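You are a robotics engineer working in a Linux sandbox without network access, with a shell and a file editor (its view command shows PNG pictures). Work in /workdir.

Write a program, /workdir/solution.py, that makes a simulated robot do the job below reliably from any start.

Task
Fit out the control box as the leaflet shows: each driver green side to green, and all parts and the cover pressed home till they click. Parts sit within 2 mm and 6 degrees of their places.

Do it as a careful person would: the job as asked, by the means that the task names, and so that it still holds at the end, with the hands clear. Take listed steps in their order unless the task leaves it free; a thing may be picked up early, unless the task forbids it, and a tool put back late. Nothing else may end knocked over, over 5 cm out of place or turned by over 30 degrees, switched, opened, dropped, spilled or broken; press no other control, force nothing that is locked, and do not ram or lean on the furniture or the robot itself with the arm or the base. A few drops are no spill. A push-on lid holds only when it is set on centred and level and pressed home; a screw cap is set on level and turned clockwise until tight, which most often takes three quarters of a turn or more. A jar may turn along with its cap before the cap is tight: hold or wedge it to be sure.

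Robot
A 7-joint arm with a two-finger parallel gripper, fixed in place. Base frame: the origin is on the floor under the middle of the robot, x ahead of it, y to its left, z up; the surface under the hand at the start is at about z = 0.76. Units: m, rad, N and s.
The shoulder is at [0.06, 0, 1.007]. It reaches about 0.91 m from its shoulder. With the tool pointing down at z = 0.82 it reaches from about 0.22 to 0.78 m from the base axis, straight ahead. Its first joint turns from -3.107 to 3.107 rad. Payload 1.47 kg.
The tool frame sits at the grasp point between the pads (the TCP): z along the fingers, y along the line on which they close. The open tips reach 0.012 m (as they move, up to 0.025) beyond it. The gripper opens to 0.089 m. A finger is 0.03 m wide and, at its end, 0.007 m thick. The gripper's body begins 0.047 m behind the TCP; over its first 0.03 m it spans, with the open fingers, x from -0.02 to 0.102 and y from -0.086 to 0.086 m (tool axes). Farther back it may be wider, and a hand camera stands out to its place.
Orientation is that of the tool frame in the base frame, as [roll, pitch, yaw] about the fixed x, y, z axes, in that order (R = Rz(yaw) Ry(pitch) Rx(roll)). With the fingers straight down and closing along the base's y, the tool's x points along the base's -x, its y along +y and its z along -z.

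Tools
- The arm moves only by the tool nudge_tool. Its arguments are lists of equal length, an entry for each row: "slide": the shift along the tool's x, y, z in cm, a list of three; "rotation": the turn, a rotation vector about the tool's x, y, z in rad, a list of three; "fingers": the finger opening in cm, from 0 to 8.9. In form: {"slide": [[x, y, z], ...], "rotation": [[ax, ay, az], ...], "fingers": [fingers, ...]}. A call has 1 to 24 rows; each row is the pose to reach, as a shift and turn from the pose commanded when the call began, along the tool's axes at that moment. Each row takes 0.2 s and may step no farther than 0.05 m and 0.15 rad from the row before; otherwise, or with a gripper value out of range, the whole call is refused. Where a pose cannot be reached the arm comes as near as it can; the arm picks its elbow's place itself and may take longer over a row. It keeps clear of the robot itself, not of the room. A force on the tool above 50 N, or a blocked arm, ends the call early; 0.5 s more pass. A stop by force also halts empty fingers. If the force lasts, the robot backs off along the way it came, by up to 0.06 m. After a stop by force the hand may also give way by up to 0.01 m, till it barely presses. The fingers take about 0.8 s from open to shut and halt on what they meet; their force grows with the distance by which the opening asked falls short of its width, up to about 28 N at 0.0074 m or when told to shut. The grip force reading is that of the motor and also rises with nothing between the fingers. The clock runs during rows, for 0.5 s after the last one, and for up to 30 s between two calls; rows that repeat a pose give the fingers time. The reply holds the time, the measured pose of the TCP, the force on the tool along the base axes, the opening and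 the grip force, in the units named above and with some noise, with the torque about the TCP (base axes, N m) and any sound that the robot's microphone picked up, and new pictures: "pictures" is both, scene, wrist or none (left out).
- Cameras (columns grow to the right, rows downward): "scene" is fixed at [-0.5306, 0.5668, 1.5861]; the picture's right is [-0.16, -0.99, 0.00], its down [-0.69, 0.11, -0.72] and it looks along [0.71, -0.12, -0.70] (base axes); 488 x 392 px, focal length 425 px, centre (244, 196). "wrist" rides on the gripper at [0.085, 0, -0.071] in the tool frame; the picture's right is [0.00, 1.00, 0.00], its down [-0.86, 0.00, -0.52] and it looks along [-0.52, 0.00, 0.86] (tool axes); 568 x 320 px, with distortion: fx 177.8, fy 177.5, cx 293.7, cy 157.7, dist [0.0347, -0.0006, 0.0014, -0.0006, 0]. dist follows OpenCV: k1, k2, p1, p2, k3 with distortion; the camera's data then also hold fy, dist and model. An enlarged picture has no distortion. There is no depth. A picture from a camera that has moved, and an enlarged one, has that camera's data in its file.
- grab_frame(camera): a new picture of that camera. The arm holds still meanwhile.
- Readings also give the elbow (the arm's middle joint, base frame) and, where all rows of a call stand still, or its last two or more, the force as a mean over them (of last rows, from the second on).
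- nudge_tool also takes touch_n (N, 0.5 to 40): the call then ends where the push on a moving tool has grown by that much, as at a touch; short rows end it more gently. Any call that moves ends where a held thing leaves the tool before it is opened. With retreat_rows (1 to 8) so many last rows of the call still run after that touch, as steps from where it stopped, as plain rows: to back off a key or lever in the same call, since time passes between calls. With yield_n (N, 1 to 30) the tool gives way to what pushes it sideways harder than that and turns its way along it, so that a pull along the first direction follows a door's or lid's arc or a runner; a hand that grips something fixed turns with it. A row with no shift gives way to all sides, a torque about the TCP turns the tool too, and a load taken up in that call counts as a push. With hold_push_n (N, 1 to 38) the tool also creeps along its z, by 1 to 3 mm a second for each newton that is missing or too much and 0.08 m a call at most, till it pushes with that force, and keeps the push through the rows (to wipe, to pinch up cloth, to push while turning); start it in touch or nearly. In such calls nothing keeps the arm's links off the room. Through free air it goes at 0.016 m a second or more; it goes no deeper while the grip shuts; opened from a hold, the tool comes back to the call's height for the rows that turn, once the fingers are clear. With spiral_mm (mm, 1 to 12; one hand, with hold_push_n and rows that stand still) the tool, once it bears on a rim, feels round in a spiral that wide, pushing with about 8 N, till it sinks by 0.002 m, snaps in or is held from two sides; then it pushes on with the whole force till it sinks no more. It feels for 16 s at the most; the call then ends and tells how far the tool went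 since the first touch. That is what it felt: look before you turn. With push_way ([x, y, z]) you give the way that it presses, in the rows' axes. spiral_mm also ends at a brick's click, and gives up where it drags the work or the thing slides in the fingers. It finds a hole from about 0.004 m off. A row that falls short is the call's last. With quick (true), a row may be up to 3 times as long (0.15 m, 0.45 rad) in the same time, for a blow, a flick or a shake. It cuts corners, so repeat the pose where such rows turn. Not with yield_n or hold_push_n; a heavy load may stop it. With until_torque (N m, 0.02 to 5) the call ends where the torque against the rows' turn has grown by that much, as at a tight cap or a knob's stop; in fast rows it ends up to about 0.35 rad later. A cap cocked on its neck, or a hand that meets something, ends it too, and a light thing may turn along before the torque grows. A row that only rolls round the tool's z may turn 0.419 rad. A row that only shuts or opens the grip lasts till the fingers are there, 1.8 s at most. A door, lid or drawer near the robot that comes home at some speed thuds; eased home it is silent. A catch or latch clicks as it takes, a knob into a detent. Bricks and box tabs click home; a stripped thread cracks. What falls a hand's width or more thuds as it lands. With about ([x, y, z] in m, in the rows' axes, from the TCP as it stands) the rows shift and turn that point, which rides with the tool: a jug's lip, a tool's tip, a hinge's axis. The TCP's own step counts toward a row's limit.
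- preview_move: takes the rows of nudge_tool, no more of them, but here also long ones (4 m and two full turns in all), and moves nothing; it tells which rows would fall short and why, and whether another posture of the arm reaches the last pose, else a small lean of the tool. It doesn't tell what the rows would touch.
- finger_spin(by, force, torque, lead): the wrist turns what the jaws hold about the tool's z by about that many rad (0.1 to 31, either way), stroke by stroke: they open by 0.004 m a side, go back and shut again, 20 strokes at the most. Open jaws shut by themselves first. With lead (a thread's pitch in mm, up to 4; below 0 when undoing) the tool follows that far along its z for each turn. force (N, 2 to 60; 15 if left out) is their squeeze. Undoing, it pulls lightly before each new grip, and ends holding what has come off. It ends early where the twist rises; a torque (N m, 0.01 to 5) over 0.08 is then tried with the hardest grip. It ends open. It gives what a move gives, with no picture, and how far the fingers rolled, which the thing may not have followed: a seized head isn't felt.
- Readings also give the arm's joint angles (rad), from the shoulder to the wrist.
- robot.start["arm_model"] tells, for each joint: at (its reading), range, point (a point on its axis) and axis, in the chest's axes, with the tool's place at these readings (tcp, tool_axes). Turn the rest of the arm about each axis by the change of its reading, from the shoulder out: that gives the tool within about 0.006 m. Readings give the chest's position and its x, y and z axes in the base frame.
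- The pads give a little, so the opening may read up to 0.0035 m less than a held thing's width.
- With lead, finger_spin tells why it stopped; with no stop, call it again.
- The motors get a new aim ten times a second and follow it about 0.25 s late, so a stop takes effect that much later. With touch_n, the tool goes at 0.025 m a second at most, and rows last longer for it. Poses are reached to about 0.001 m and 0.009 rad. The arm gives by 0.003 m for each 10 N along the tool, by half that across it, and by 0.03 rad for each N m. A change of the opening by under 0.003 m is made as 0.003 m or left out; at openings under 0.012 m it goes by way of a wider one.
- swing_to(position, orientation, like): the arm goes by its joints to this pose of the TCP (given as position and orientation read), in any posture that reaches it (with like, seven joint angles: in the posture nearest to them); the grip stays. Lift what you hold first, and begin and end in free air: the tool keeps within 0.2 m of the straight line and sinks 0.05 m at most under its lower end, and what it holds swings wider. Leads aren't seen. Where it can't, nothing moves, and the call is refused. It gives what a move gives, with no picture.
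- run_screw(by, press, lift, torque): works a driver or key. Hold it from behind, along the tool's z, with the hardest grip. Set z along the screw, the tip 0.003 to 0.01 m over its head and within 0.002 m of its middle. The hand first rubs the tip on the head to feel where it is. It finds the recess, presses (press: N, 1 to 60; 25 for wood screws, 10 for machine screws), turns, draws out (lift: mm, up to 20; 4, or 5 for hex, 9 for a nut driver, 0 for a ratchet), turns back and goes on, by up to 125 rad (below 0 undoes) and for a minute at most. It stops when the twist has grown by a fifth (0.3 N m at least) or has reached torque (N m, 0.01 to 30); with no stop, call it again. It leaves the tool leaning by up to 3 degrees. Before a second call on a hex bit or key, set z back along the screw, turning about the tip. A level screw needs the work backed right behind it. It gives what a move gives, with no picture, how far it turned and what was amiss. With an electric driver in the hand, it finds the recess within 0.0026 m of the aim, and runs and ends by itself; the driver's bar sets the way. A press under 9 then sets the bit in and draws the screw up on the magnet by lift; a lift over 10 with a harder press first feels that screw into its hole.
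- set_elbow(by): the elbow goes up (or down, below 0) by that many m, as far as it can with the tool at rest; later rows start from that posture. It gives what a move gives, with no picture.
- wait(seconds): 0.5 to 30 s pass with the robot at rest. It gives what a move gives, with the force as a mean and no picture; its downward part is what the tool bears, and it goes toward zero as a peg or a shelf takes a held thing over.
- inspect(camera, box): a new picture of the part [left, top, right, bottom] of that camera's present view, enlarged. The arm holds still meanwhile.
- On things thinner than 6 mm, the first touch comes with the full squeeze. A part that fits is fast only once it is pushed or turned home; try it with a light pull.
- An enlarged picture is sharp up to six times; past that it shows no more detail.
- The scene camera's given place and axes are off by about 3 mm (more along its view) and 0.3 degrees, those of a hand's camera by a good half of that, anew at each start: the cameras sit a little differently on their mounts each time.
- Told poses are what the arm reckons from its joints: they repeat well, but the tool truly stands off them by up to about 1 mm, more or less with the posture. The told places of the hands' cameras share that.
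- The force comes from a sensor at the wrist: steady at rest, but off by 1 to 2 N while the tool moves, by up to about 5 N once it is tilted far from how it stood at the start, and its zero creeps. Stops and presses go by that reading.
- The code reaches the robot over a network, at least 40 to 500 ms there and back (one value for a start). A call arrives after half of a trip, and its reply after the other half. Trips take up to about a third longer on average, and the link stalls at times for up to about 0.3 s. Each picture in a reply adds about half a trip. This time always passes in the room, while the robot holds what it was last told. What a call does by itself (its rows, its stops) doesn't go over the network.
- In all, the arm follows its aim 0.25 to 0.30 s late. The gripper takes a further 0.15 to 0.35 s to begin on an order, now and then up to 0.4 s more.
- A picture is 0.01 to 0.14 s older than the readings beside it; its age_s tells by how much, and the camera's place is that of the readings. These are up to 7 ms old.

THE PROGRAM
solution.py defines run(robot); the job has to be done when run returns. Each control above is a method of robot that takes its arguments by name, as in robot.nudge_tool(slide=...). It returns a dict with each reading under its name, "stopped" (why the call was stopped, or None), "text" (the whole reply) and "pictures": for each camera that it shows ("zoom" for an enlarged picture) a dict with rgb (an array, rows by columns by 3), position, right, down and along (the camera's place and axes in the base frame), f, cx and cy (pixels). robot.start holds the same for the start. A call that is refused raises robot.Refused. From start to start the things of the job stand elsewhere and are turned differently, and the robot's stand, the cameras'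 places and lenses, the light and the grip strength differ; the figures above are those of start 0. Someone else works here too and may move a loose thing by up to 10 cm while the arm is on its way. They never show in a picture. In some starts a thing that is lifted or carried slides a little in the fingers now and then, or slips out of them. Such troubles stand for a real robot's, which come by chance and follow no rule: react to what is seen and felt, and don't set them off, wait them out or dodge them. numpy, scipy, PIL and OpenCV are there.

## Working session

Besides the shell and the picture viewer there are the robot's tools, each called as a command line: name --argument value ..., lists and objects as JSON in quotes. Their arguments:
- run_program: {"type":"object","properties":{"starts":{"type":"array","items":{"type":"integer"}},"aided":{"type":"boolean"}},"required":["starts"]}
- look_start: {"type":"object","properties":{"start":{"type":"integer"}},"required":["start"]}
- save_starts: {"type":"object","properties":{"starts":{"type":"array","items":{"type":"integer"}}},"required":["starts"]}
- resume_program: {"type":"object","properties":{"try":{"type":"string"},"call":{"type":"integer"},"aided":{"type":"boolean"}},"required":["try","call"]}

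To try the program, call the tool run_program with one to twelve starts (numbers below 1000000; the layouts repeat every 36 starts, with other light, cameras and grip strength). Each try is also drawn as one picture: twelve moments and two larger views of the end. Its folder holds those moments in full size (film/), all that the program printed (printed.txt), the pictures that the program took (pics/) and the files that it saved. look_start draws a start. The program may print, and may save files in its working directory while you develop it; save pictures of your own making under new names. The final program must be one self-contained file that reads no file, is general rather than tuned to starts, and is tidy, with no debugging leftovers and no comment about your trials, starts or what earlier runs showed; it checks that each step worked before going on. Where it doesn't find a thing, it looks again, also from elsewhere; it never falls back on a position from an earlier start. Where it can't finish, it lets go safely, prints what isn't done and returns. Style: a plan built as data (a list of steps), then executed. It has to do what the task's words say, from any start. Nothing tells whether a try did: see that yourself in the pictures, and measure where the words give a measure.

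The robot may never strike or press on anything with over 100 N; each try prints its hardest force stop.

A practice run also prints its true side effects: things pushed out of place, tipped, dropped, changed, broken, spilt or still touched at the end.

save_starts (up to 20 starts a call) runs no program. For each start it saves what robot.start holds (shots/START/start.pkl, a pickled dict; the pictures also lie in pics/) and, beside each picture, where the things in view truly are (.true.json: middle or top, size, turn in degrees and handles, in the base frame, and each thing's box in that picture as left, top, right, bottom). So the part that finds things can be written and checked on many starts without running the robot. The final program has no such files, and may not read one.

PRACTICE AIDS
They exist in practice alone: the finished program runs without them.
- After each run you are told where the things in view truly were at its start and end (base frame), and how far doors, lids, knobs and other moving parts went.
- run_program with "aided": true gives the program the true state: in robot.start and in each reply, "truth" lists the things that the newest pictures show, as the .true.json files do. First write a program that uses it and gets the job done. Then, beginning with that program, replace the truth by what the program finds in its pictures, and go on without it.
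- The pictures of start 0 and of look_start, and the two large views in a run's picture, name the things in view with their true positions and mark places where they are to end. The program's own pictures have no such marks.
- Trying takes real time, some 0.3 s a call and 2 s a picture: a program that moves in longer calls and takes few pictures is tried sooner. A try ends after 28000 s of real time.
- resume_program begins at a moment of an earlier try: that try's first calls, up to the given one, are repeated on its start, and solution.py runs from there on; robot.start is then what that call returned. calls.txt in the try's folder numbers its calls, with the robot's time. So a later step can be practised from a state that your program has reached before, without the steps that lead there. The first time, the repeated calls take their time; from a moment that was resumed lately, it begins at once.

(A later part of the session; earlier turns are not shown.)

```bash
cd /workdir; cat src/f_hand.py
```

```text
# ---------------------------------------------------------------- handling

SIDE_TILT = 1.38
Grasp = namedtuple("Grasp", "tool opening width cheeks")


def grip_axes(across, lean=0.0):
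    """Tool axes that close along a direction and point down, but for a lean about that direction."""
    down = unit(across * across[2] - Z)
    axes = np.eye(4)
    axes[:3, :3] = np.array([np.cross(across, down), across, down]).T
    return axes @ turn(-lean * Y)


def tilted_pose(corner, yaw, tilt=SIDE_TILT):
    """The hand tilted, or on its side, with the lower corner of the fingertips at a point."""
    return tool_at(corner, tool_axes(yaw, tilt), TIP - 15 * X)


def coverage(tool, cheeks):
    """The share of the worse covered of two faces that lies between the fingers."""
    x, _, z = carry(inverse(tool), cheeks).transpose(2, 0, 1)
    return (np.clip(15 - np.abs(x), 0, 1) * np.clip(TIP[2] - z, 0, 1)).mean(1).min()


class Hand:
    """Finding loose parts, gripping them, turning them upright and setting them down."""

    def __init__(self, arm, room):
        self.arm, self.room = arm, room
        self.stage = None
        self.grasp = None
        self.held = None
        self.tare = 0.0
        self.stuck = 0
        self.start_afresh()

    def start_afresh(self):
        """Forget the part that was handled last."""
        self.last_seen = None
        self.fresh = []
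        self.failed = []
        self.shoved = 0
        self.room.doubted = []

    # ------------------------------------------------------------ finding

    def examine(self, part, near, expected):
        """How surely the part lies near a point, and its pose."""
        room = self.room
        views, near = room.close_look(part.colour, near)
        if not views:
            return 0, None
        for shape in (BOX, TRAY):
            if shape.distance(carry(inverse(room.poses[shape]), [near]))[0] < 15:
                room.refit(shape, views)
        seat = room.poses[BOX] @ part.seat
        if gap(near, seat[:3, 3]) < 20:
            expected = [shift(rise * Z) @ seat for rise in (0, 2.7, PIN)]
            for view in views:
                view.others = room.parts() + [(BOX, room.poses[BOX])]
        score, pose = find_pose(part.shape, views, near, room.things(), expected)
        self.fresh = [room.remember(view, [(part.shape, pose)]) for view in views]
        if any(np.linalg.norm(pose[:3, 3] - seat[:3, 3]) < 8 for _, seat in room.parts()):
            return 0, None
        return score * (0.4 + 0.6 * max(share_of_colour(part.shape, pose, v, part.colour) for v in views)), pose

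    def places(self, colour):
        """Places to look for a part: where it was, around there, and then all over the bench."""
        room = self.room
        for place in room.sightings(colour)[:3] if self.last_seen is None else [self.last_seen]:
            yield place
            if self.last_seen is not None or not room.doubts(place):
                with suppress(NoRoom):
                    yield from room.sightings(colour, place)[:2]
        self.last_seen = None
        for stations, depths, count in (((-60, 230), (170,), 2), ((320, 60, -220, -460), (170, 410), 6)):
            room.survey(stations, depths)
            for _ in range(count):
                yield from room.sightings(colour)[:1]

    def find(self, part, expected=()):
        """The pose of a loose part."""
        for place in self.places(part.colour):
            self.room.emptied.append(place)
            for sure in (0.28, 0.23):
                try:
                    score, pose = self.examine(part, place, expected)
                except NoRoom:
                    score, pose = 0, shift(place)
                if score > sure:
                    self.last_seen = carry(pose, part.shape.middle)
                    return pose
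                if pose is not None:
                    self.room.doubted.append(place)
                if score < 0.17:
                    break
        raise Trouble(f"the {part.name} is nowhere to be seen")

    # ------------------------------------------------------------ gripping

    def finger_risk(self, tools, openings):
        """For each pose, how likely the fingers are to come down on something; each failure makes it more wary."""
        fingers = np.array([carry(tool, finger_points(opening)) for tool, opening in zip(tools, openings)])
        ground, wary = self.room.relief(fingers.mean((0, 1))), 1 + 2 * len(self.failed)
        hits = [(fingers[..., 2] < ground(fingers, margin)).sum(1) for margin in (1, 2, 3)]
        return (2 * hits[0] + wary * (0.5 * np.minimum(hits[1], 3) + 0.15 * np.minimum(hits[2], 3))
                + 0.6 * self.room.doubt(fingers, self.fresh or self.room.views, 1.5))

    def choose(self, options):
        """The best of some (grasp, cost) pairs and its cost, sparing those like the ones that have failed."""
        options = [option for option in options if self.arm.strain(option[0].tool) < 100]
        if not options:
            return None, np.inf
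        grasps, costs = zip(*options)
        tools = np.array([grasp.tool for grasp in grasps])
        costs = costs + self.finger_risk(tools, [grasp.opening for grasp in grasps])
        for tool, (point, spread) in product(self.failed, ((TIP, 6), (CAMERA, 50))):
            costs += 2.5 * np.exp(-(np.linalg.norm((tools - tool)[:, :3] @ [*point, 1], axis=1) / spread) ** 2)
        best = self.room.best(tools, costs)
        return grasps[best], costs[best] + self.room.body_risk([tools[best]])[0]

    def close_on(self, grasp, shape, pose, overshoot=0.0, anyhow=False):
        """Come straight down from just above a grasp and shut the fingers, if need be on whatever sides they meet."""
        arm = self.arm
        arm.grip(grasp.opening)
        self.tare = arm.force[2]
        if arm.feel(shift(-overshoot * Z) @ grasp.tool):
            arm.rise(0.3)
        if arm.pose[2, 3] - grasp.tool[2, 3] > 2.5 and coverage(arm.pose, grasp.cheeks) < 0.3:
            raise Trouble("the fingers came down on something")
        arm.grip(0)
        self.grasp = grasp._replace(width=max(arm.width + 0.5, 4.5)) if anyhow else grasp
        self.check_hold()
        self.held = inverse(arm.pose) @ pose
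        self.held[1, 3] -= carry(inverse(arm.pose), grasp.cheeks)[..., 1].mean()
        spans = [np.linspace(lo, hi, 2 + int((hi - lo) / 35)) for lo, hi in zip(shape.lo.min(0), shape.hi.max(0))]
        self.room.carried, self.room.load = shape, carry(self.held, lattice(*spans))

    def check_hold(self):
        if abs(self.arm.width - self.grasp.width + 0.5) > 2:
            raise Trouble("the fingers don't hold it as they should")

    def take_from_above(self, grasp, shape, pose, overshoot=0.0, anyhow=False):
        if grasp is None:
            raise Trouble("the fingers have no room")
        self.failed.append(grasp.tool)
        self.room.travel(shift(32 * Z) @ grasp.tool)
        self.close_on(grasp, shape, pose, overshoot, anyhow)

    def lift_alone(self):
        """Lift a part a little, and make sure by the weight that nothing else comes with it."""
        arm, start = self.arm, self.arm.aim
        arm.rise(14)
        arm.grip(0)
        self.check_hold()
        if self.tare - arm.force[2] > 0.6:
            arm.feel(start)
            self.let_go()
            raise Trouble("the fingers caught hold of something else")
        self.failed.pop()

    def top_grasps(self, part, pose):
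        """Ways to take a lying part from above, squarely or not, with their costs."""
        shape, ground = part.shape, self.room.relief(pose[:3, 3])
        corners = carry(pose, shape.corners)
        spare = np.clip(0.075 * np.ptp(corners[:, 2]), 0.6, 2)
        for axis, swing, margin in product(range(3), np.arange(-2, 3) * 0.35, (5, 2.5)):
            across, cheeks = carry(turn(swing * Z), pose[:3, axis]), carry(pose, shape.cheeks(axis))
            if abs(across[2]) > 0.65:
                continue
            if abs(across[2]) < 0.04:
                across = unit(across * [1, 1, 0])
            extent, middle = corners @ across, cheeks.mean((0, 1))
            middle += across * ((extent.min() + extent.max()) / 2 - middle @ across)
            opening, down = np.ptp(extent) + 2 * margin, grip_axes(across)[:3, 2]
            swept = swept_points(opening)
            for lean, slide in product(np.arange(-5, 6) * 0.15, np.arange(-4, 5) * 4):
                axes = grip_axes(across, lean)
                tool = tool_at(middle + slide * unit(axes[:3, 0] * [1, 1, 0]), axes)
                points = carry(tool, swept)
                tool = shift(down * ((points[:, 2] - ground(points)).min() - spare) / -down[2]) @ tool
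                covered = coverage(tool, cheeks)
                cost = ((1, 0, 3)[axis] + 5 * abs(swing) + 3 * abs(lean) + 2.5 - margin / 2 + abs(slide) / 12
                        + np.interp(covered, (0.15, 0.35, 1), (9, 4, 0)))
                if covered > 0.15:
                    for flip in (0, np.pi):
                        yield Grasp(tool @ turn(flip * Z), opening, np.ptp(extent), cheeks), cost

    def pushes(self, body, ground):
        """The best few shifts, with their costs, that take some points to where there is room and reach."""
        room, middle = self.room, body.mean(0)
        pushes = np.array([length * level(a) for length in (15, 30, 55, 85) for a in np.arange(24) * np.pi / 12])
        ways = np.concatenate([body + share * pushes[:, None] for share in (0.25, 0.5, 0.75, 1)], 1)
        ends = middle + pushes
        around = ends[:, None] + [radius * level(a) for radius in (8, 16, 24) for a in np.arange(12) * np.pi / 6]
        views = self.fresh + room.views[-1:]
        costs = (40 * (ways[..., 2] + 1.5 < ground(ways)).mean(1) + 40 * room.doubt(ways, views, 1.5) / ways.shape[1]
                 + 12 * (np.abs(ground(around) - ground(ends)[:, None]) > 1).mean(1) + 0.2 * room.doubt(around, views, 1.5)
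                 + np.maximum(45 - room.depth(ends), 0) + np.linalg.norm(pushes, axis=1) / 30
                 + [max(gap(end, self.arm.shoulder) - 710, 0) / 10 for end in ends])
        return [(pushes[k], costs[k]) for k in costs.argsort()[:40]]

    def shoves(self, part, pose):
        """Ways to push a part along with the fingertips, as (cost, tool, opening, push)."""
        corners, ground = carry(pose, part.shape.corners), self.room.relief(pose[:3, 3])
        body = carry(pose, part.shape.edge_points[::len(part.shape.edge_points) // 40])
        stances = [(np.pi, 0), (np.pi, 0.3), (np.pi, 0.5), (np.pi, 0.75), (0, 0), (0, -0.3), *product((1.57, -1.57), (0, 0.4))]
        for (push, cost), (spin, tilt), opening in product(self.pushes(body, ground), stances, (0, 9)):
            course = turn(heading(push) * Z)
            points, thing = carry(tool_axes(spin, tilt), swept_points(opening)), corners @ course[:3, :3]
            low = points[points[:, 2] < points[:, 2].min() + np.ptp(thing[:, 2]) + 1]
            rear = thing[thing[:, 0] < thing[:, 0].mean(), 2].max()
            for aside in (0, 4, -4):
                place = [thing[:, 0].min() - 2.5 - low[:, 0].max(), thing[:, 1].mean() + aside - low[:, 1].mean(), 0]
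                way = np.concatenate([carry(course, points + place) + share * push for share in np.linspace(0, 1, 6)])
                place[2] = (ground(way) - way[:, 2]).max() + 0.8
                overlap = rear - place[2] - points[:, 2].min()
                if overlap > 1.5:
                    yield (cost + 8 / overlap + 2 * abs(tilt) + abs(aside) / 3 + (opening == 0) * gap(push, 0) / 40,
                           course @ shift(place) @ tool_axes(spin, tilt), opening, push + 2.5 * unit(push))

    def shove(self, part, pose):
        """Push a part that is hard to grip into the open, or nearer; gives the pose that it should have then."""
        arm, room = self.arm, self.room
        self.shoved += 1
        options = [option for option in self.shoves(part, pose) if arm.strain(option[1]) < 100]
        if not options:
            return pose
        costs, tools, openings, pushes = zip(*options)
        costs = costs + self.finger_risk(tools, openings) + room.body_risk([shift(p) @ t for p, t in zip(pushes, tools)])
        _, tool, opening, push = options[room.best(tools, costs)]
        room.travel(shift(32 * Z) @ tool)
        arm.grip(opening)
        if arm.feel(tool):
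            arm.rise(0.5)
        start = arm.aim
        arm.follow(glide(start, shift(push) @ start, pace=4), touch_n=4)
        pose = shift((arm.pose - start)[:3, 3] - 2.5 * unit(push)) @ pose
        self.last_seen = carry(pose, part.shape.middle)
        arm.move(shift(-3 * unit(push)) @ arm.aim)
        arm.rise(30)
        arm.grip(32)
        return pose

    def seat_cost(self, tool):
        """The cost of working at a socket so: the camera should have the box in view, the fingers room."""
        room = self.room
        box, fingers = room.poses[BOX], carry(tool, finger_points(20))
        outward = np.clip(carry(inverse(box), tool[:3, 3])[0] / 15, -3, 3) * (tool[:3, 0] @ box[:3, 0])
        return outward + sum(20 * (shape.distance(carry(inverse(pose), fingers)).min() < 3) for shape, pose in room.parts())

    def upright_grasps(self, part, pose):
        """Ways to take a standing part by its ends so that it can be put on its socket."""
        seat = self.room.poses[BOX] @ part.seat
        cheeks, width = carry(pose, part.shape.cheeks(1)), np.ptp(part.shape.corners[:, 1])
        for sign, lean in product((1, -1), (0, -0.08, 0.08)):
            grip = tool_at(Z * (0.8 + 15 * abs(lean)), grip_axes(sign * Y, lean))
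            cost = self.arm.strain(seat @ grip) + self.room.body_risk([seat @ grip])[0] + self.seat_cost(seat @ grip)
            yield Grasp(pose @ grip, width + 10, width, cheeks), cost + 20 * abs(lean)

    # ------------------------------------------------------------ turning upright

    def choose_stage(self):
        """A clear spot at the front edge, with x along the way that the hand points to grip from the side."""
        arm, room = self.arm, self.room
        stages, poses, costs = [], [], []
        for along, depth, slant in product(range(-700, 700, 20), (50, 62), np.arange(-0.9, 1, 0.15)):
            stage = room.edge @ shift([depth, along, 0]) @ turn(slant * Z)
            spot, yaw = stage[:3, 3], heading(stage[:3, 0])
            across, reach = abs(wrap(yaw - heading(spot - arm.shoulder))), gap(spot, arm.shoulder)
            if across > 1 and 430 < reach < 703:
                stages.append(stage)
                poses.append(tilted_pose(spot, yaw))
                costs.append(2 * abs(across - 1.15) + 2 * abs(slant) + reach / 300 + (62 - depth) / 30)
        rings = [radius * level(a) + height * Z for a in np.arange(20) * np.pi / 10
                 for radius, height in ((20, 4), (40, 4), (65, 30), (90, 62), (120, 75), (120, 150))]
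        around = np.array([carry(stage, rings) for stage in stages])
        self.stage = stages[room.best(poses, costs + room.risk(around, room.views, 8))]

    def side_axes(self, pose):
        """The level axis of a part to grip it across, and the way to come at it, its top first."""
        axis = 1 if abs(pose[2, 1]) < abs(pose[2, 0]) + 0.3 else 0
        way = unit(np.cross(pose[:3, axis], Z))
        return axis, way * (-1 if way @ (pose[:3, 2] - 0.3 * self.stage[:3, 0]) > 0 else 1)

    def on_stage(self, pose):
        axis, way = self.side_axes(pose)
        return gap(pose[:3, 3], self.stage[:3, 3]) < 22 and way @ self.stage[:3, 0] > 0.96 and abs(pose[2, axis]) < 0.12

    def take_from_side(self, part, pose):
        """Grip a part on the stage with the hand on its side, and bring the hand upright."""
        arm, shape = self.arm, part.shape
        axis, way = self.side_axes(pose)
        cheeks, width = carry(pose, shape.cheeks(axis)), np.ptp(shape.corners[:, axis])
        corner = pose[:3, 3] + 10 * way
        if abs(pose[2, 2]) < 0.7:
            # Where the plane through the part at the height of its bite meets the bench.
            corner = carry(pose, part.bite * Z)
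            corner += way * (way @ pose[:3, 2]) * pose[2, 2] * (corner[2] - BENCH)
        corner[2] = BENCH + 0.6
        grasp = Grasp(tilted_pose(corner, heading(way)), width + 12, width, cheeks)
        self.failed.append(grasp.tool)
        self.room.travel(tool_at(corner + 55 * Z, tool_axes(heading(way))))
        self.room.sink(shift(32 * Z) @ grasp.tool)
        self.close_on(grasp, shape, pose, 2.5)
        self.straighten()
        self.check_hold()
        self.failed.pop()

    def straighten(self):
        """Lift the hand a little and bring the fingers to point down."""
        arm = self.arm
        arm.rise(14)
        arm.move(tool_at(arm.tip + 2 * Z, tool_axes(heading(arm.pose[:3, 1]) + np.pi / 2)))
        arm.lift_elbow()

    def set_down(self, part, goals):
        """Put the held part down in the best of some (pose, cost) pairs, and give that pose."""
        arm, shape = self.arm, part.shape
        poses, costs, tools = [], [], []
        for (goal, cost), rock in product(goals, np.arange(-3, 4) * 0.07):
            pose = turn_about(goal[:3, 3], rock * (goal @ inverse(self.held))[:3, 1]) @ goal
            tool = pose @ inverse(self.held)
            fingers = carry(tool, finger_points(arm.width))[:, 2].min()
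            tools.append(shift(Z * (BENCH - min(fingers, shape.lowest(pose)))) @ tool)
            poses.append(goal)
            costs.append(cost + 10 * abs(rock) + 0.8 * max(shape.lowest(pose) - fingers + 1, 0))
        best = self.room.best(tools, costs)
        self.room.travel(shift(16 * Z) @ tools[best])
        arm.feel(shift(-3 * Z) @ tools[best])
        self.let_go()
        return poses[best]

    def let_go(self):
        """Open the fingers, note where the thing now is, and rise clear of it."""
        arm, room = self.arm, self.room
        arm.grip(self.grasp.width + 9)
        pose = arm.pose @ self.held
        self.last_seen = carry(pose, room.carried.middle)
        if room.carried in room.poses:
            room.poses[room.carried] = pose
        room.carried, room.load = None, NOTHING
        arm.rise(35)

    def lay_on_stage(self, part, pose):
        """Set the held part down so that its top faces the hand that will come from the side."""
        rest = part.shape.settled(pose)
        rest = shift((self.stage[:3, 3] - rest[:3, 3]) * [1, 1, 0]) @ rest
        swing = heading(self.stage[:3, 0]) - heading(self.side_axes(rest)[1])
        return self.set_down(part, [(turn_about(rest[:3, 3], swing * Z) @ rest, 0)])

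    def stand_on_stage(self, part):
        """Set the held part down as it now hangs, turned whichever way suits the hand."""
        rest = part.shape.settled(self.arm.pose @ self.held)
        rest = shift((self.stage[:3, 3] + 10 * self.room.edge[:3, 0] - rest[:3, 3]) * [1, 1, 0]) @ rest
        return self.set_down(part, [(turn_about(rest[:3, 3], swing * Z) @ rest, abs(swing))
                                    for swing in np.arange(-4, 5) * 0.4])

    def bring_to_stage(self, part, pose):
        """Carry a lying part to the stage, or else first shove it into the open; gives its new pose."""
        grasp, cost = self.choose(self.top_grasps(part, pose))
        if cost > 9 + 3 * self.shoved:
            return self.shove(part, pose)
        thin = np.ptp(carry(pose, part.shape.corners)[:, 2]) < 8
        self.take_from_above(grasp, part.shape, pose, 2.5 * thin, anyhow=True)
        self.lift_alone()
        return self.lay_on_stage(part, pose)

    def take_upright(self, part, pose):
        """Handle a loose part until it hangs in the fingers with its pins down."""
        for _ in range(8):
            grasp, cost = self.choose(self.upright_grasps(part, pose) if pose[2, 2] > 0.97 else [])
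            if cost < 20:
                self.take_from_above(grasp, part.shape, pose)
                self.lift_alone()
                return
            if self.on_stage(pose):
                self.take_from_side(part, pose)
                if not part.keyed and self.held[2, 2] < -0.9 and abs(self.held[1, 1]) > 0.9:
                    return
                expected = self.stand_on_stage(part)
            else:
                expected = self.bring_to_stage(part, pose)
            pose = self.find(part, [expected])
        raise Trouble(f"the {part.name} won't stay upright")

    def see_held(self, shape):
        """Measure where a part sits in the fingers, in which it may have slid; gives the camera's place."""
        arm = self.arm
        pose = arm.pose @ self.held
        view = arm.look(carry(pose, shape.middle), 22 + 1.6 * shape.radius, [(fingers_shape(self.grasp.width), arm.pose)])
        results = []
        for slide, rock in product((0, -1.5, 1.5, 3, 5, 7, 9), (0, -0.12, 0.12)):
            start = shift(-slide * Z) @ pose @ turn(rock * Y)
            found = fit(shape, start, [view], (2.5, 1.8, 1.2, 0.8, 0.5), (1.5, 1, 1.5, 0.02, 0.1, 0.02))
            results.append((support(shape, found, [view]) - 0.03 * bool(slide or rock) - 0.004 * slide, found))
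        self.held = inverse(arm.pose) @ max(results, key=lambda result: result[0])[1]
        return view.eye

    # ------------------------------------------------------------ after a mishap

    def put_aside(self):
        """Lower a held part onto the stage and the cover where it stood, or, if that fails again and again, just here."""
        arm, room = self.arm, self.room
        goal = tool_at(self.stage[:3, 3] + 10 * room.edge[:3, 0], axes_of(arm.pose))
        if room.carried in room.poses:
            goal = room.poses[room.carried] @ inverse(self.held)
        self.stuck += 1
        if self.stuck > 3:
            goal = shift(Z * (BENCH - carry(arm.pose, room.load)[:, 2].min())) @ arm.pose
        else:
            arm.rise(15)
            room.travel(shift(35 * Z) @ goal)
        arm.feel(shift(-2 * Z) @ goal)
        self.stuck = 0

    def recover(self):
        """Get the hand upright, empty and clear."""
        arm, room = self.arm, self.room
        if tilt_of(arm.pose) > 0.9:
            self.straighten()
        if room.carried:
            arm.grip(arm.opening)
            arm.grip(arm.opening)
        if room.carried and arm.width > 1.5:
            if room.stale and room.carried not in room.poses:
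                room.overview()
                self.choose_stage()
            self.put_aside()
        if room.carried:
            self.let_go()
            self.last_seen[2] = BENCH + 8
        else:
            arm.grip(max(arm.width + 9, 30) if arm.opening == 0 else arm.opening)
            arm.rise(40)
```

```bash
cd /workdir; cat src/g_job.py src/z_main.py; cat dev/full.py
```

```text
# ---------------------------------------------------------------- the job

class Job:
    """The steps that the plan is made of."""

    def __init__(self, robot):
        self.arm = Arm(robot)
        self.room = Room(self.arm)
        self.hand = Hand(self.arm, self.room)
        self.drawn = False
        self.mishaps = 0

    def look_round(self):
        self.arm.grip(32)
        self.room.overview()
        self.room.survey()
        self.room.measure_box()
        self.hand.choose_stage()
        self.room.stale, self.mishaps = False, 0

    def recover(self):
        """Free the hand after a mishap, and look round again if things may have moved."""
        self.hand.recover()
        self.mishaps += 1
        if self.hand.stage is not None and (self.room.stale or self.mishaps > 3):
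            self.look_round()

    def draw_box_near(self):
        """If a socket is too far to be reached from straight above, slide the box a little by its nearest one."""
        arm, room, hand = self.arm, self.room, self.hand
        box = room.poses[BOX]
        farthest = max((carry(box, part.seat[:3, 3]) for part in PARTS), key=lambda seat: gap(seat, arm.shoulder))
        short = gap(farthest, arm.shoulder) - 690
        if short < 8 or self.drawn:
            return
        grasps = []
        for part, sign in product(PARTS[:4], (1, -1)):
            seat = box @ part.seat
            cheeks = carry(seat, [lattice([-8, 0, 8], [side * 12.55], [-5, -1]) for side in (-1, 1)])
            grasps.append((Grasp(seat @ tool_at(-6 * Z, grip_axes(sign * Y)), 32, 25.1, cheeks), abs(part.seat[0, 3]) / 30))
        hand.take_from_above(hand.choose(grasps)[0], BOX, box)
        pull, self.drawn = shift(min(short, 40) * unit((arm.shoulder - farthest) * [1, 1, 0])), True
        try:
            arm.follow(glide(arm.aim, pull @ arm.aim, pace=3), touch_n=15)
        finally:
            hand.let_go()
        hand.start_afresh()
        room.locate(BOX)
        room.survey()

    # ------------------------------------------------------------ the parts

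    def box_view(self, point, size=115):
        """A picture of the box around a point of it, past the fingers and the part that they hold."""
        arm, room, hand = self.arm, self.room, self.hand
        others = [(fingers_shape(hand.grasp.width), arm.pose)] + room.parts()
        if room.carried is not COVER:
            others.append((room.carried, arm.pose @ hand.held))
        return arm.look(carry(room.poses[BOX], point), size, others)

    def see_box(self, views, least=0.22):
        """Measure the box with the hand turned as it will work, so that the camera's errors cancel."""
        boxes = [fit(BOX, self.room.poses[BOX] @ shift(offset), views, (3, 2, 1.2, 0.8, 0.6), (20, 20, 1, 0.002, 0.002, 0.5))
                 for offset in (0 * X, 3 * X, -3 * X, 3 * Y, -3 * Y)]
        box = max(boxes, key=lambda pose: support(BOX, pose, views, 1))
        if support(BOX, box, views, 1) < least:
            return False
        self.room.poses[BOX] = box
        return True

    def tool_over(self, seat, offset):
        """The tool's pose that has the held thing at an offset from its seat in the box."""
        return self.room.poses[BOX] @ seat @ shift(offset) @ inverse(self.hand.held)

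    def line_up(self, part):
        """Bring the held part over its socket; gives its seat, turned as suits the hand."""
        arm, room, hand = self.arm, self.room, self.hand
        seats = [part.seat @ turn(flip * Z) for flip in ((0,) if part.keyed else (0, np.pi))]
        tools = [self.tool_over(seat, 0 * Z) for seat in seats]
        seat = seats[room.best(tools, [hand.seat_cost(tool) for tool in tools])]
        middle = 0.7 * seat[:3, 3]
        for _ in range(2):
            above = self.tool_over(seat, (PIN + 36) * Z)
            back = [shift(-way * above[:3, 0]) @ above for way in (30, 15, 0)]
            room.travel(back[room.best(back, [0, 1, 2])])
            hand.check_hold()
            hand.see_held(part.shape)
            view = self.box_view(middle)
            if self.see_box([view]):
                break
            room.locate(BOX)
        arm.move(self.tool_over(seat, (PIN + 30) * Z), pace=15)
        arm.move(self.tool_over(seat, (PIN + 12) * Z), pace=10)
        if not self.see_box([view, self.box_view(middle)]):
            raise Trouble("the box is not where it was seen")
        return seat

    def touch_off(self, part, seat):
        """Touch the socket's rim with the pins: that tells how far they are from the camera."""
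        arm, hand = self.arm, self.hand
        hand.check_hold()
        hand.see_held(part.shape)
        if abs(hand.held[2, 2]) < 0.85:
            raise Trouble(f"the {part.name} has turned in the fingers")
        arm.move(self.tool_over(seat, [0, 2.7, PIN + 5]), pace=10)
        if not arm.feel(self.tool_over(seat, [0, 2.7, PIN - 4]), 2.5):
            raise Trouble("the pins missed the socket")
        eye, pose = hand.see_held(part.shape), arm.pose @ hand.held
        sight = unit(carry(pose, -PIN * Z) - eye)
        height = part.shape.lowest(inverse(self.room.poses[BOX] @ seat) @ pose) - 0.3
        hand.held = inverse(arm.pose) @ shift(-sight * height / sight[2]) @ pose
        arm.rise(3)

    def plug_in(self, part):
        """Put the held part's pins in their slots, push and let go; tells whether it clicked."""
        arm, hand = self.arm, self.hand
        seat = self.line_up(part)
        for aside in (0, 0, 1.1, -1.1, 2.2, -2.2):
            self.touch_off(part, seat)
            arm.move(self.tool_over(seat, [aside, 0, PIN + 2]))
            arm.feel(self.tool_over(seat, [aside, 0, PIN - 4]), 4)
            clicked, sunk = arm.press(40, PIN + 2, balk=20)
            if clicked or sunk > 1.3:
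                hand.let_go()
                return clicked
            arm.rise(8)
        raise Trouble("the pins won't go in")

    def press_home(self, part):
        """Press on a part that stands in its socket with the shut fingertips; tells whether it is home."""
        arm, room = self.arm, self.room
        seat = room.poses[BOX] @ part.seat
        top = carry(seat, [0, 3 * part.keyed, part.shape.hi[:, 2].max()])
        tools = [tool_at(top, tool_axes(heading(seat[:3, 0]) + flip)) for flip in (0, np.pi)]
        tool = tools[room.best(tools, [-(t[:3, 0] @ arm.pose[:3, 0]) for t in tools])]
        room.travel(shift(16 * Z) @ tool)
        arm.grip(0)
        home = False
        if arm.feel(shift(-3 * Z) @ tool) and arm.tip[2] < top[2] + PIN + 4:
            home = arm.press(46, PIN)[0] or abs(arm.tip[2] - top[2] + 0.6) < 1.4
        arm.rise(30)
        arm.grip(30)
        return home

    def sits(self, part):
        """Whether a picture shows the part on its socket."""
        arm = self.arm
        seat = self.room.poses[BOX] @ part.seat
        view = arm.look(carry(seat, part.shape.middle), 55, [(fingers_shape(arm.width), arm.pose)] + self.room.parts())
        return share_of_colour(part.shape, seat, view, part.colour) > 0.5

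    def fit_part(self, part):
        room, hand = self.room, self.hand
        pose = hand.find(part)
        off = inverse(room.poses[BOX] @ part.seat) @ pose
        seen, clicked = gap(off[:3, 3], 0) < 2 and off[2, 3] < 4 and min(off[2, 2], abs(off[0, 0])) > 0.99, False
        if not seen:
            hand.take_upright(part, pose)
            clicked = self.plug_in(part)
        hand.last_seen = carry(room.poses[BOX] @ part.seat, part.shape.middle)
        # Two of three signs must agree: the click, a picture, and a press from above.
        if not ((clicked and self.sits(part)) or (self.press_home(part) and (clicked or seen or self.sits(part)))):
            raise Trouble(f"the {part.name} is not home")
        room.fitted.append(part)
        hand.start_afresh()
        self.mishaps = 0

    # ------------------------------------------------------------ the cover

    def fan_grasps(self, pose):
        """Ways to take the cover by its fan, with the fingertips on its top."""
        seat = self.room.poses[BOX] @ COVER_SEAT
        for quarter, lean in product(range(4), np.arange(-4, 5) * 0.12):
            side = turn(quarter * np.pi / 2 * Z)
            grip = side @ tool_at(44.6 * Z, grip_axes(Y, lean), TIP + 15 * np.sign(lean) * X)
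            cheeks = carry(pose @ side, [lattice([-12, 0, 12], [y], [47, 50, 54]) for y in (-20, 20)])
            strain = min(self.arm.strain(shift(50 * Z) @ seat @ turn(flip * Z) @ grip) for flip in (0, np.pi))
            yield Grasp(pose @ grip, 54, 40, cheeks), strain + 15 * abs(lean)

    def line_up_cover(self):
        """Bring the held cover over the box, which shows through it; gives its seat, turned as suits the hand."""
        arm, room, hand = self.arm, self.room, self.hand
        for _ in range(3):
            seats = [COVER_SEAT @ turn(flip * Z) for flip in (0, np.pi)]
            seat = seats[room.best([self.tool_over(s, 50 * Z) for s in seats], [0, 0])]
            room.travel(self.tool_over(seat, 50 * Z))
            hand.check_hold()
            hand.see_held(COVER)
            if self.see_box([self.box_view(BOX.middle, 170)], 0.1):
                return seat
            room.locate(BOX)
        raise Trouble("the box is not where it was seen")

    def close_box(self):
        arm, room, hand = self.arm, self.room, self.hand
        pose = room.locate(COVER)
        hand.take_from_above(hand.choose(self.fan_grasps(pose))[0], COVER, pose, 3)
        seat = self.line_up_cover()
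        for aside in (0 * X, X, -X, Y, -Y):
            arm.move(self.tool_over(seat, 1.5 * aside + 10 * Z), pace=8)
            hand.check_hold()
            hand.see_held(COVER)
            arm.move(self.tool_over(seat, 1.5 * aside + 8 * Z))
            if not arm.feel(self.tool_over(seat, 1.5 * aside - 6 * Z)):
                raise Trouble("the cover missed the box")
            if arm.press(46, 8)[0]:
                hand.let_go()
                return
        raise Trouble("the cover won't click")

    def withdraw(self):
        self.arm.rise_to(150)


# ---------------------------------------------------------------- the plan

Step = namedtuple("Step", "name action arguments tries")

PLAN = [
    Step("look the bench over", Job.look_round, (), 3),
    Step("bring the box within reach", Job.draw_box_near, (), 3),
    *[Step(f"fit the {part.name}", Job.fit_part, (part,), 14) for part in PARTS],
    Step("put on the cover", Job.close_box, (), 8),
    Step("take the hand away", Job.withdraw, (), 2),
]


def succeeds(action, robot, tries):
    """Try an action until it goes through; tells whether it did."""
    for _ in range(tries):
        try:
            action()
            return True
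        except (Trouble, ValueError, robot.Refused) as trouble:
            print(f"  {trouble}")
    return False


def run(robot):
    job = Job(robot)
    for index, step in enumerate(PLAN):
        print(step.name)
        for _ in range(step.tries):
            if succeeds(lambda: step.action(job, *step.arguments), robot, 1):
                break
            succeeds(job.recover, robot, 4)
        else:
            succeeds(job.withdraw, robot, 2)
            print("Not done:", "; ".join(left.name for left in PLAN[index:-1]))
            return
    print("The control box is fitted out and closed.")
def run(robot): run_steps(robot,range(len(PLAN)))
```

```bash
cd /workdir; cat dev/dbg.py; cat dev/lib.py; cat dev/ed.py; cat dev/brief.sh; ls runs | tail -12; ls ck | wc -l
```

```text
import pickle,time,functools,os,glob as _glob
np.set_printoptions(precision=2,suppress=True,linewidth=200)
GAIN=[1.]; LOG=open('log.txt','w'); PICS=[]; T0=time.time(); TRUTH={}; DATA=[]; CLOCK=[0]; COUNT=[None]; CUR=[None]
def log(*a): __builtins__['print'](*a,file=LOG) if isinstance(__builtins__,dict) else __builtins__.print(*a,file=LOG); LOG.flush()
def print(*a): log('>>',*a,'[t=%.0f call %s]'%(CLOCK[0],COUNT[0] and COUNT[0].n))
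_vi=View.__init__
def _init(self,picture,*k): _vi(self,picture,*k); self.pic={**picture,'gain':k[2]}
View.__init__=_init
def _overlay(v,things,around,size,out=200,label=''):
    im=(v.rgb[...,::-1]*255).clip(0,255).astype(np.uint8)
    c=v.project(around); h=size/2*v.focal/np.linalg.norm(around-v.eye); sc=out/2/h
    M=np.array([[sc,0,out/2-sc*c[0]],[0,sc,out/2-sc*c[1]]]); im=cv2.warpAffine(im,M,(out,out),flags=cv2.INTER_CUBIC)
    for sh,p in things:
        for q in v.project(visible_edges(v,sh,p)[0]): cv2.circle(im,tuple(int(x) for x in np.round((M@[*q,1])*4)),2,(255,255,0),-1,cv2.LINE_AA,2)
    cv2.putText(im,'%d %s'%(len(PICS),label),(3,14),0,0.45,(0,0,0),3); cv2.putText(im,'%d %s'%(len(PICS),label),(3,14),0,0.45,(255,255,255),1)
    PICS.append(im)
def _save():
    for k in range(0,len(PICS),40):
        P=PICS[k:k+40]; P=P+[np.zeros_like(P[0])]*(-len(P)%8)
        cv2.imwrite('ov%d.png'%(k//40),np.concatenate([np.concatenate(P[i:i+8],1) for i in range(0,len(P),8)]))
    np.save('ov.npy',np.array(PICS))
def _desc(p): return '%s tilt %.0f head %.0f'%(p[:3,3].round(0),np.degrees(np.arccos(np.clip(p[2,2],-1,1))),np.degrees(heading(p[:3,0] if abs(p[2,2])>.7 else p[:3,2])))
def _wrap(cls,name,after=None):
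    f=getattr(cls,name)
    @functools.wraps(f)
    def g(self,*a,**k):
        r=f(self,*a,**k)
        if after: after(self,r,*a,**k)
        else: log('  ',name)
        return r
    setattr(cls,name,g)
_read=Arm.read
def _rd(self,r):
    s=_read(self,r); tx=r.get('text',''); CLOCK[0]=r['clock']
    snd=[l for l in tx.split('\n') if 'heard' in l]
    if (s and 'as much as was asked' not in s) or (snd and 'snap' not in snd[0]): log('     STOP',s and s[:70],snd,'tip',self.tip.round(0),'F',self.force,'w',self.width)
    return s
Arm.read=_rd
NM={'purple':'motor driver','orange':'extruder driver','red':'ten-amp fuse','yellow':'twenty-amp fuse','blue':'bed relay'}
def _true(name,point):
    C=[t for t in TRUTH.get('t',[]) if t['name']==name]
    return min(C,key=lambda t:np.linalg.norm(np.array(t['centre'])*1000-point)) if C else None
_fp=find_pose
def find_pose(shape,views,near,things,expected):
    r=_fp(shape,views,near,things,expected); _keep(dict(kind='pose',shape=shape,views=views,near=near,things=things,expected=expected,truth=TRUTH.get('t',[]),result=r)); return r
def _keep(d):
    with open('data.pkl','ab') as f: _P(f).dump(d)
def _ex(self,r,part,near,expected):
    e=''
    if r[1] is not None:
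        mid=carry(r[1],part.shape.middle); t=_true(NM[part.colour],mid)
        if t:
            d=mid-np.array(t['centre'])*1000; dt=np.degrees(np.arccos(np.clip(r[1][2,2],-1,1)))-t['tilt']
            e='err %.1f,%.0f'%(np.linalg.norm(d),dt)+(' WRONG' if (np.linalg.norm(d)>4 or abs(dt)>7) and r[0]>.28 else '')
        _overlay(self.fresh[1],[(part.shape,r[1])],mid,56,label='%.2f'%r[0])
    log('  examine',near.round(0),'%.2f'%r[0],_desc(r[1]) if r[1] is not None else '',e,'pic',len(PICS)-1)
_wrap(Hand,'examine',_ex)
def _ch(s,r,o):
    g,c=r
    if g: log('   grasp %.1f tip'%c,carry(g.tool,TIP).round(0),'z',g.tool[:3,2].round(2),'cam %.1f open %.0f/%.0f cov %.2f strain %.1f'%(heading(g.tool[:3,0]),g.opening,g.width,coverage(g.tool,g.cheeks),s.arm.strain(g.tool)),'risk %.1f %.1f'%(s.finger_risk([g.tool],[g.opening])[0],s.room.body_risk([g.tool])[0]))
_wrap(Hand,'choose',_ch)
_wrap(Hand,'lift_alone',lambda s,r:log('   weight %.2f'%(s.tare-s.arm.force[2])))
_wrap(Hand,'shove',lambda s,r,part,pose:log('   SHOVE',pose[:3,3].round(0),'->',r[:3,3].round(0),'z',s.arm.pose[:3,2].round(2)))
_fe=Arm.feel
def _feel(self,goal,*a,**k):
    r=_fe(self,goal,*a,**k); d=self.pose[2,3]-goal[2,3]
    if d>7: log('     early touch %.1f'%d,self.force)
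    return r
Arm.feel=_feel
_wrap(Hand,'close_on',lambda s,r,*a,**k:log('   gripped w %.1f held'%s.arm.width,s.held[:3,3].round(1)))
_wrap(Hand,'choose_stage',lambda s,r:log('stage',s.stage[:3,3].round(0),'head %.2f'%heading(s.stage[:3,0]),'edge',s.room.edge[:3,3].round(0),'cover',s.room.poses[COVER][:3,3].round(0),'box',s.room.poses[BOX][:3,3].round(0),'mount',s.arm.mount[:3,3].round(1)))
_wrap(Room,'survey'); _wrap(Hand,'put_aside')
def _loc(s,r,shape):
    t=_true('control box' if shape is BOX else 'fan cover',r[:3,3]); v=LAST[-1]
    log('  located',_desc(r),t and (t['centre'],t['yaw']),'sup %.2f'%support(shape,r,LAST[-2:],1.5),'pic',len(PICS)); _overlay(v,[(shape,r)],carry(r,shape.middle),200)
    _keep(dict(kind='locate',shape=shape,views=LAST[-3:],result=r,truth=t))
_wrap(Room,'locate',_loc)
_look=Arm.look; LAST=[]
def _lk(self,*a,**k):
    v=_look(self,*a,**k); LAST.append(v); del LAST[:-4]; return v
Arm.look=_lk
_sh=Hand.see_held
def _see(self,shape,*a,**k):
    h0=self.held.copy(); r=_sh(self,shape,*a,**k)
    pose=self.arm.pose@self.held; d=inverse(h0)@self.held
    log('   held %.2f d'%support(shape,pose,LAST[-1:]),d[:3,3].round(1),np.degrees(turn_vector(d)).round(1),'pic',len(PICS))
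    _overlay(LAST[-1],[(shape,pose)],carry(pose,shape.middle),48 if shape is not COVER else 200)
    return r
Hand.see_held=_see
_sb=Job.see_box
def _seeb(self,views,*a,**k):
    b0=self.room.poses[BOX].copy(); r=_sb(self,views,*a,**k)
    d=inverse(b0)@self.room.poses[BOX]; log('   box',r,'%.2f'%support(BOX,self.room.poses[BOX],views,1),'d',d[:3,3].round(1),np.degrees(turn_vector(d)).round(1))
    if not r: v=views[-1]; _overlay(v,[(BOX,self.room.poses[BOX])],v.on_plane(np.array([284,160.]),785),125)
    return r
Job.see_box=_seeb
_bd=Arm.bear_down; TR=[]
def _b(self,*a): _bd(self,*a); TR.append((self.tip[2],self.force[2],np.hypot(*self.force[:2])))
Arm.bear_down=_b
_pr=Arm.press
def _p(self,*a,**k):
    TR.clear(); z=self.tip[2]; r=None
    try: r=_pr(self,*a,**k); return r
    finally: log('   press',r and (r[0],round(r[1],1)),'z0 %.1f'%z,' '.join('%.1f@%.0f'%(z-t[0],t[1]) for t in TR),'side %.0f'%max([t[2] for t in TR]+[0]))
Arm.press=_p
_to=Job.touch_off
def _t(self,part,seat):
    h=self.hand.held.copy(); _to(self,part,seat); log('   rim d',(inverse(h)@self.hand.held)[:3,3].round(1))
Job.touch_off=_t
def _si(s,r,part):
    seat=s.room.poses[BOX]@part.seat; t=_true(NM[part.colour],seat[:3,3])
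    log('   sits',r,'share %.2f sup %.2f'%(share_of_colour(part.shape,seat,LAST[-1],part.colour),support(part.shape,seat,LAST[-1:],1)),t and (np.array(t['centre'])*1000-carry(seat,part.shape.middle)).round(0),'pic',len(PICS)); _overlay(LAST[-1],[(part.shape,seat)],carry(seat,part.shape.middle),50)
_wrap(Job,'sits',_si)
# ---- checkpoints
_SH={'BOX':BOX,'TRAY':TRAY,'COVER':COVER,**{'P%d'%k:p.shape for k,p in enumerate(PARTS)}}
class Counter:
    def __init__(s,robot,n=0): s._r=robot; s.n=n; s.start=robot.start; s.Refused=robot.Refused; COUNT[0]=s
    def __getattr__(s,name):
        f=getattr(s._r,name)
        def g(**k):
            s.n+=1; r=f(**k)
            if name=='inspect':
                TRUTH['t']=r.get('truth',[])
                for t in TRUTH['t']:
                    if t['name'] not in ('extruder driver','ten-amp fuse','twenty-amp fuse','bed relay','control box','antistatic holder')+('fan cover',)*bool(CUR[0]): continue
                    c=np.array(t['centre'])*1000; o=TRUTH.get(t['name']); TRUTH[t['name']]=c
                    if o is not None and np.linalg.norm(c-o)>2.5 and t['name']!=NM.get(CUR[0]): log('     MOVED',t['name'],o,'->',c,'call',s.n)
            return r
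        return g
class _P(pickle.Pickler):
    def persistent_id(s,o):
        if isinstance(o,Counter): return 'robot'
        if isinstance(o,Shape): return next((k for k,v in _SH.items() if v is o),None) or ('shape',o.blocks)
        if isinstance(o,Part): return ('part',[p.name for p in PARTS].index(o.name))
        if isinstance(o,Grasp): return ('grasp',tuple(o))
        if isinstance(o,View): return ('view',o.pic,(o.told,o.pose,o.others),getattr(o,'clear',np.zeros(0)).astype(np.float16))
class _U(pickle.Unpickler):
    def persistent_load(s,i):
        if i=='robot': return COUNT[0]
        if isinstance(i,str): return _SH[i]
        if i[0]=='shape': return Shape(i[1],50)
        if i[0]=='part': return PARTS[i[1]]
        if i[0]=='grasp': return Grasp(*i[1])
        v=View(i[1],i[2][0],np.eye(4),i[1].get('gain',GAIN[0]),i[2][2]); v.pose=i[2][1]; v.clear=i[3].astype(np.float32); return v
CKID='%05d'%(hash((time.time(),os.getpid()))%100000)
def checkpoint(job,tag):
    d={n:{k:v for k,v in vars(o).items() if k not in('arm','room','hand')} for n,o in dict(job=job,arm=job.arm,room=job.room,hand=job.hand).items()}
    os.makedirs('/workdir/ck',exist_ok=True)
    _P(open('/workdir/ck/%s_%d_%s.pkl'%(CKID,job.arm.robot.n,tag),'wb')).dump(d); log('== ck %s_%d'%(CKID,job.arm.robot.n))
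def restore(robot,key):
    Counter(robot,int(key.split('_')[1])); d=_U(open(_glob.glob('/workdir/ck/%s_*'%key)[0],'rb')).load()
    job=Job.__new__(Job); job.arm=Arm.__new__(Arm); job.room=Room.__new__(Room); job.hand=Hand.__new__(Hand)
    for n,o in dict(job=job,arm=job.arm,room=job.room,hand=job.hand).items(): vars(o).update(d[n])
    job.room.arm=job.hand.arm=job.arm; job.hand.room=job.room
    return job
def run_steps(robot,steps,job=None):
    job=job or Job(Counter(robot))
    try:
        for k in steps:
            step=PLAN[k]; print(step.name); CUR[0]=step.arguments and step.arguments[0].colour
            for _ in range(step.tries):
                if k>1: checkpoint(job,str(k))
                if succeeds(lambda: step.action(job,*step.arguments),robot,1): break
                succeeds(job.recover,robot,4)
            else: print('GAVE UP'); break
        import resource; print('END cpu %.0f rss %d'%(time.process_time(),resource.getrusage(0).ru_maxrss/1000),[resource.getrlimit(k) for k in (resource.RLIMIT_AS,resource.RLIMIT_CPU,resource.RLIMIT_DATA)])
    finally: _save()
    return job
import traceback
def succeeds(action,robot,tries):
    for _ in range(tries):
        try: action(); return True
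        except (Trouble,robot.Refused) as t: print(f"  {t}")
        except Exception as t: print('  BUG',traceback.format_exc()[-700:])
    return False
_nu=Arm.nudge
def _nudge(self,poses,pressing=False,**o):
    r=None
    try: r=_nu(self,poses,pressing,**o); return r
    finally:
        m=inverse(poses[-1])@self.pose
        if r is not True and not pressing and self.width>0.5*(self.opening==0) and (np.linalg.norm(m[:3,3])>4 or np.linalg.norm(turn_vector(m))>.05): log('     SHORT %.0f %.2f'%(np.linalg.norm(m[:3,3]),np.linalg.norm(turn_vector(m))),'q',self.joints,'twist %.2f'%self.wrist(self.pose)[1],'tip',self.tip.round(0),'call',COUNT[0].n)
Arm.nudge=_nudge
_un=Arm.untangle
def _unt(self):
    q=self.joints.copy(); _un(self)
    if np.abs(q-self.joints).max()>.01: log('     UNTANGLE',q,'->',self.joints)
Arm.untangle=_unt
_tr=Room.travel; _fo=Arm.follow; HI=[0]
def _trav(self,goal):
    if not self.carried: return _tr(self,goal)
    HI[0]=0; t=time.process_time()
    try: _tr(self,goal)
    finally:
        if HI[0]>110: log('     carried up to %.0f cpu %.1f'%(HI[0],time.process_time()-t))
def _fol(self,poses,**k):
    HI[0]=max([HI[0]]+[carry(p,TIP)[2]-BENCH for p in poses]); return _fo(self,poses,**k)
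Room.travel=_trav; Arm.follow=_fol
import glob,os,sys
os.chdir('/tmp')
_src=''.join(open(f).read() for f in sorted(glob.glob('/workdir/src/*.py')))+open('/workdir/dev/dbg.py').read()
exec(compile(_src,'src','exec'),globals())
import builtins
print=builtins.print
def load(run):
    f=open('/workdir/runs/%s/data.pkl'%run,'rb')
    while f.peek(1):
        d=_U(f).load()
        yield from (d if isinstance(d,list) else [d])
class Stub:
    start=None; Refused=RuntimeError
def offline(key):
    job=restore(Stub(),key); job.arm.route=[]
    def follow(poses,**k):
        a=job.arm; a.route=list(poses); a.aim=a.pose=a.route[-1]; a.tip=carry(a.pose,TIP); a.joints=a.joints.copy(); a.joints[6]=-a.wrist(a.pose)[1]; return False
    job.arm.follow=follow
    return job
def sub(f,a,b,n=1):
    f='/workdir/src/'+f if '/' not in f else f
    s=open(f).read(); assert s.count(a)==n,(f,a,s.count(a))
    open(f,'w').write(s.replace(a,b))
def between(f,a,b,new):
    f='/workdir/src/'+f if '/' not in f else f
    s=open(f).read(); i=s.index(a); j=s.index(b,i+1) if b else len(s)
    open(f,'w').write(s[:i]+new+s[j:])
#!/bin/bash
# brief.sh run...: only the unusual lines of logs
for r in "$@"; do for d in /workdir/runs/${r}*; do echo "#### $(basename $d)"; python3 - $d/log.txt <<'P'
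import sys,re
L=open(sys.argv[1]).read().split('\n'); out=[]
for l in L:
    s=l.strip()
    if s.startswith('>> fit') or s.startswith('>> put'): out.append(re.sub(r'>> (fit the )?','',s)); continue
    keep=any(k in s for k in('STOP','UNTANGLE','SHORT','SHOVE','early','MOVED','WRONG','GAVE','END','put_aside','False','stage','None')) or s.startswith('>>  ')
    m=re.match(r'examine \[.*?\] (-?[\d.]+)',s)
    if m and float(m.group(1))<0.36: keep=True
    m=re.search(r'risk ([\d.]+) ([\d.]+)',s)
    if m and (108>float(m.group(1))>4 or float(m.group(2))>2): keep=True
    m=re.match(r'held ([\d.]+) d \[(.*?)\] \[(.*?)\]',s)
    if m and (float(m.group(1))<0.2 or max(abs(float(x)) for x in m.group(2).split())>1.5 or max(abs(float(x)) for x in m.group(3).split())>4): keep=True
    m=re.match(r'sits True share ([\d.]+)',s)
    if m and float(m.group(1))<0.65: keep=True
    if keep and "wire reel" not in s: out.append('    '+s[:170])
n=0
for o in out:
    n=n+1 if o.startswith(' ') else 0
    if n<=9: print(o)
    elif n==10: print('    ...')
P
done; done
028_start8
028_start9
029_start12
029_start13
029_start14
029_start15
030_start12
030_start13
030_start16
030_start17
030_start18
030_start19
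225
```

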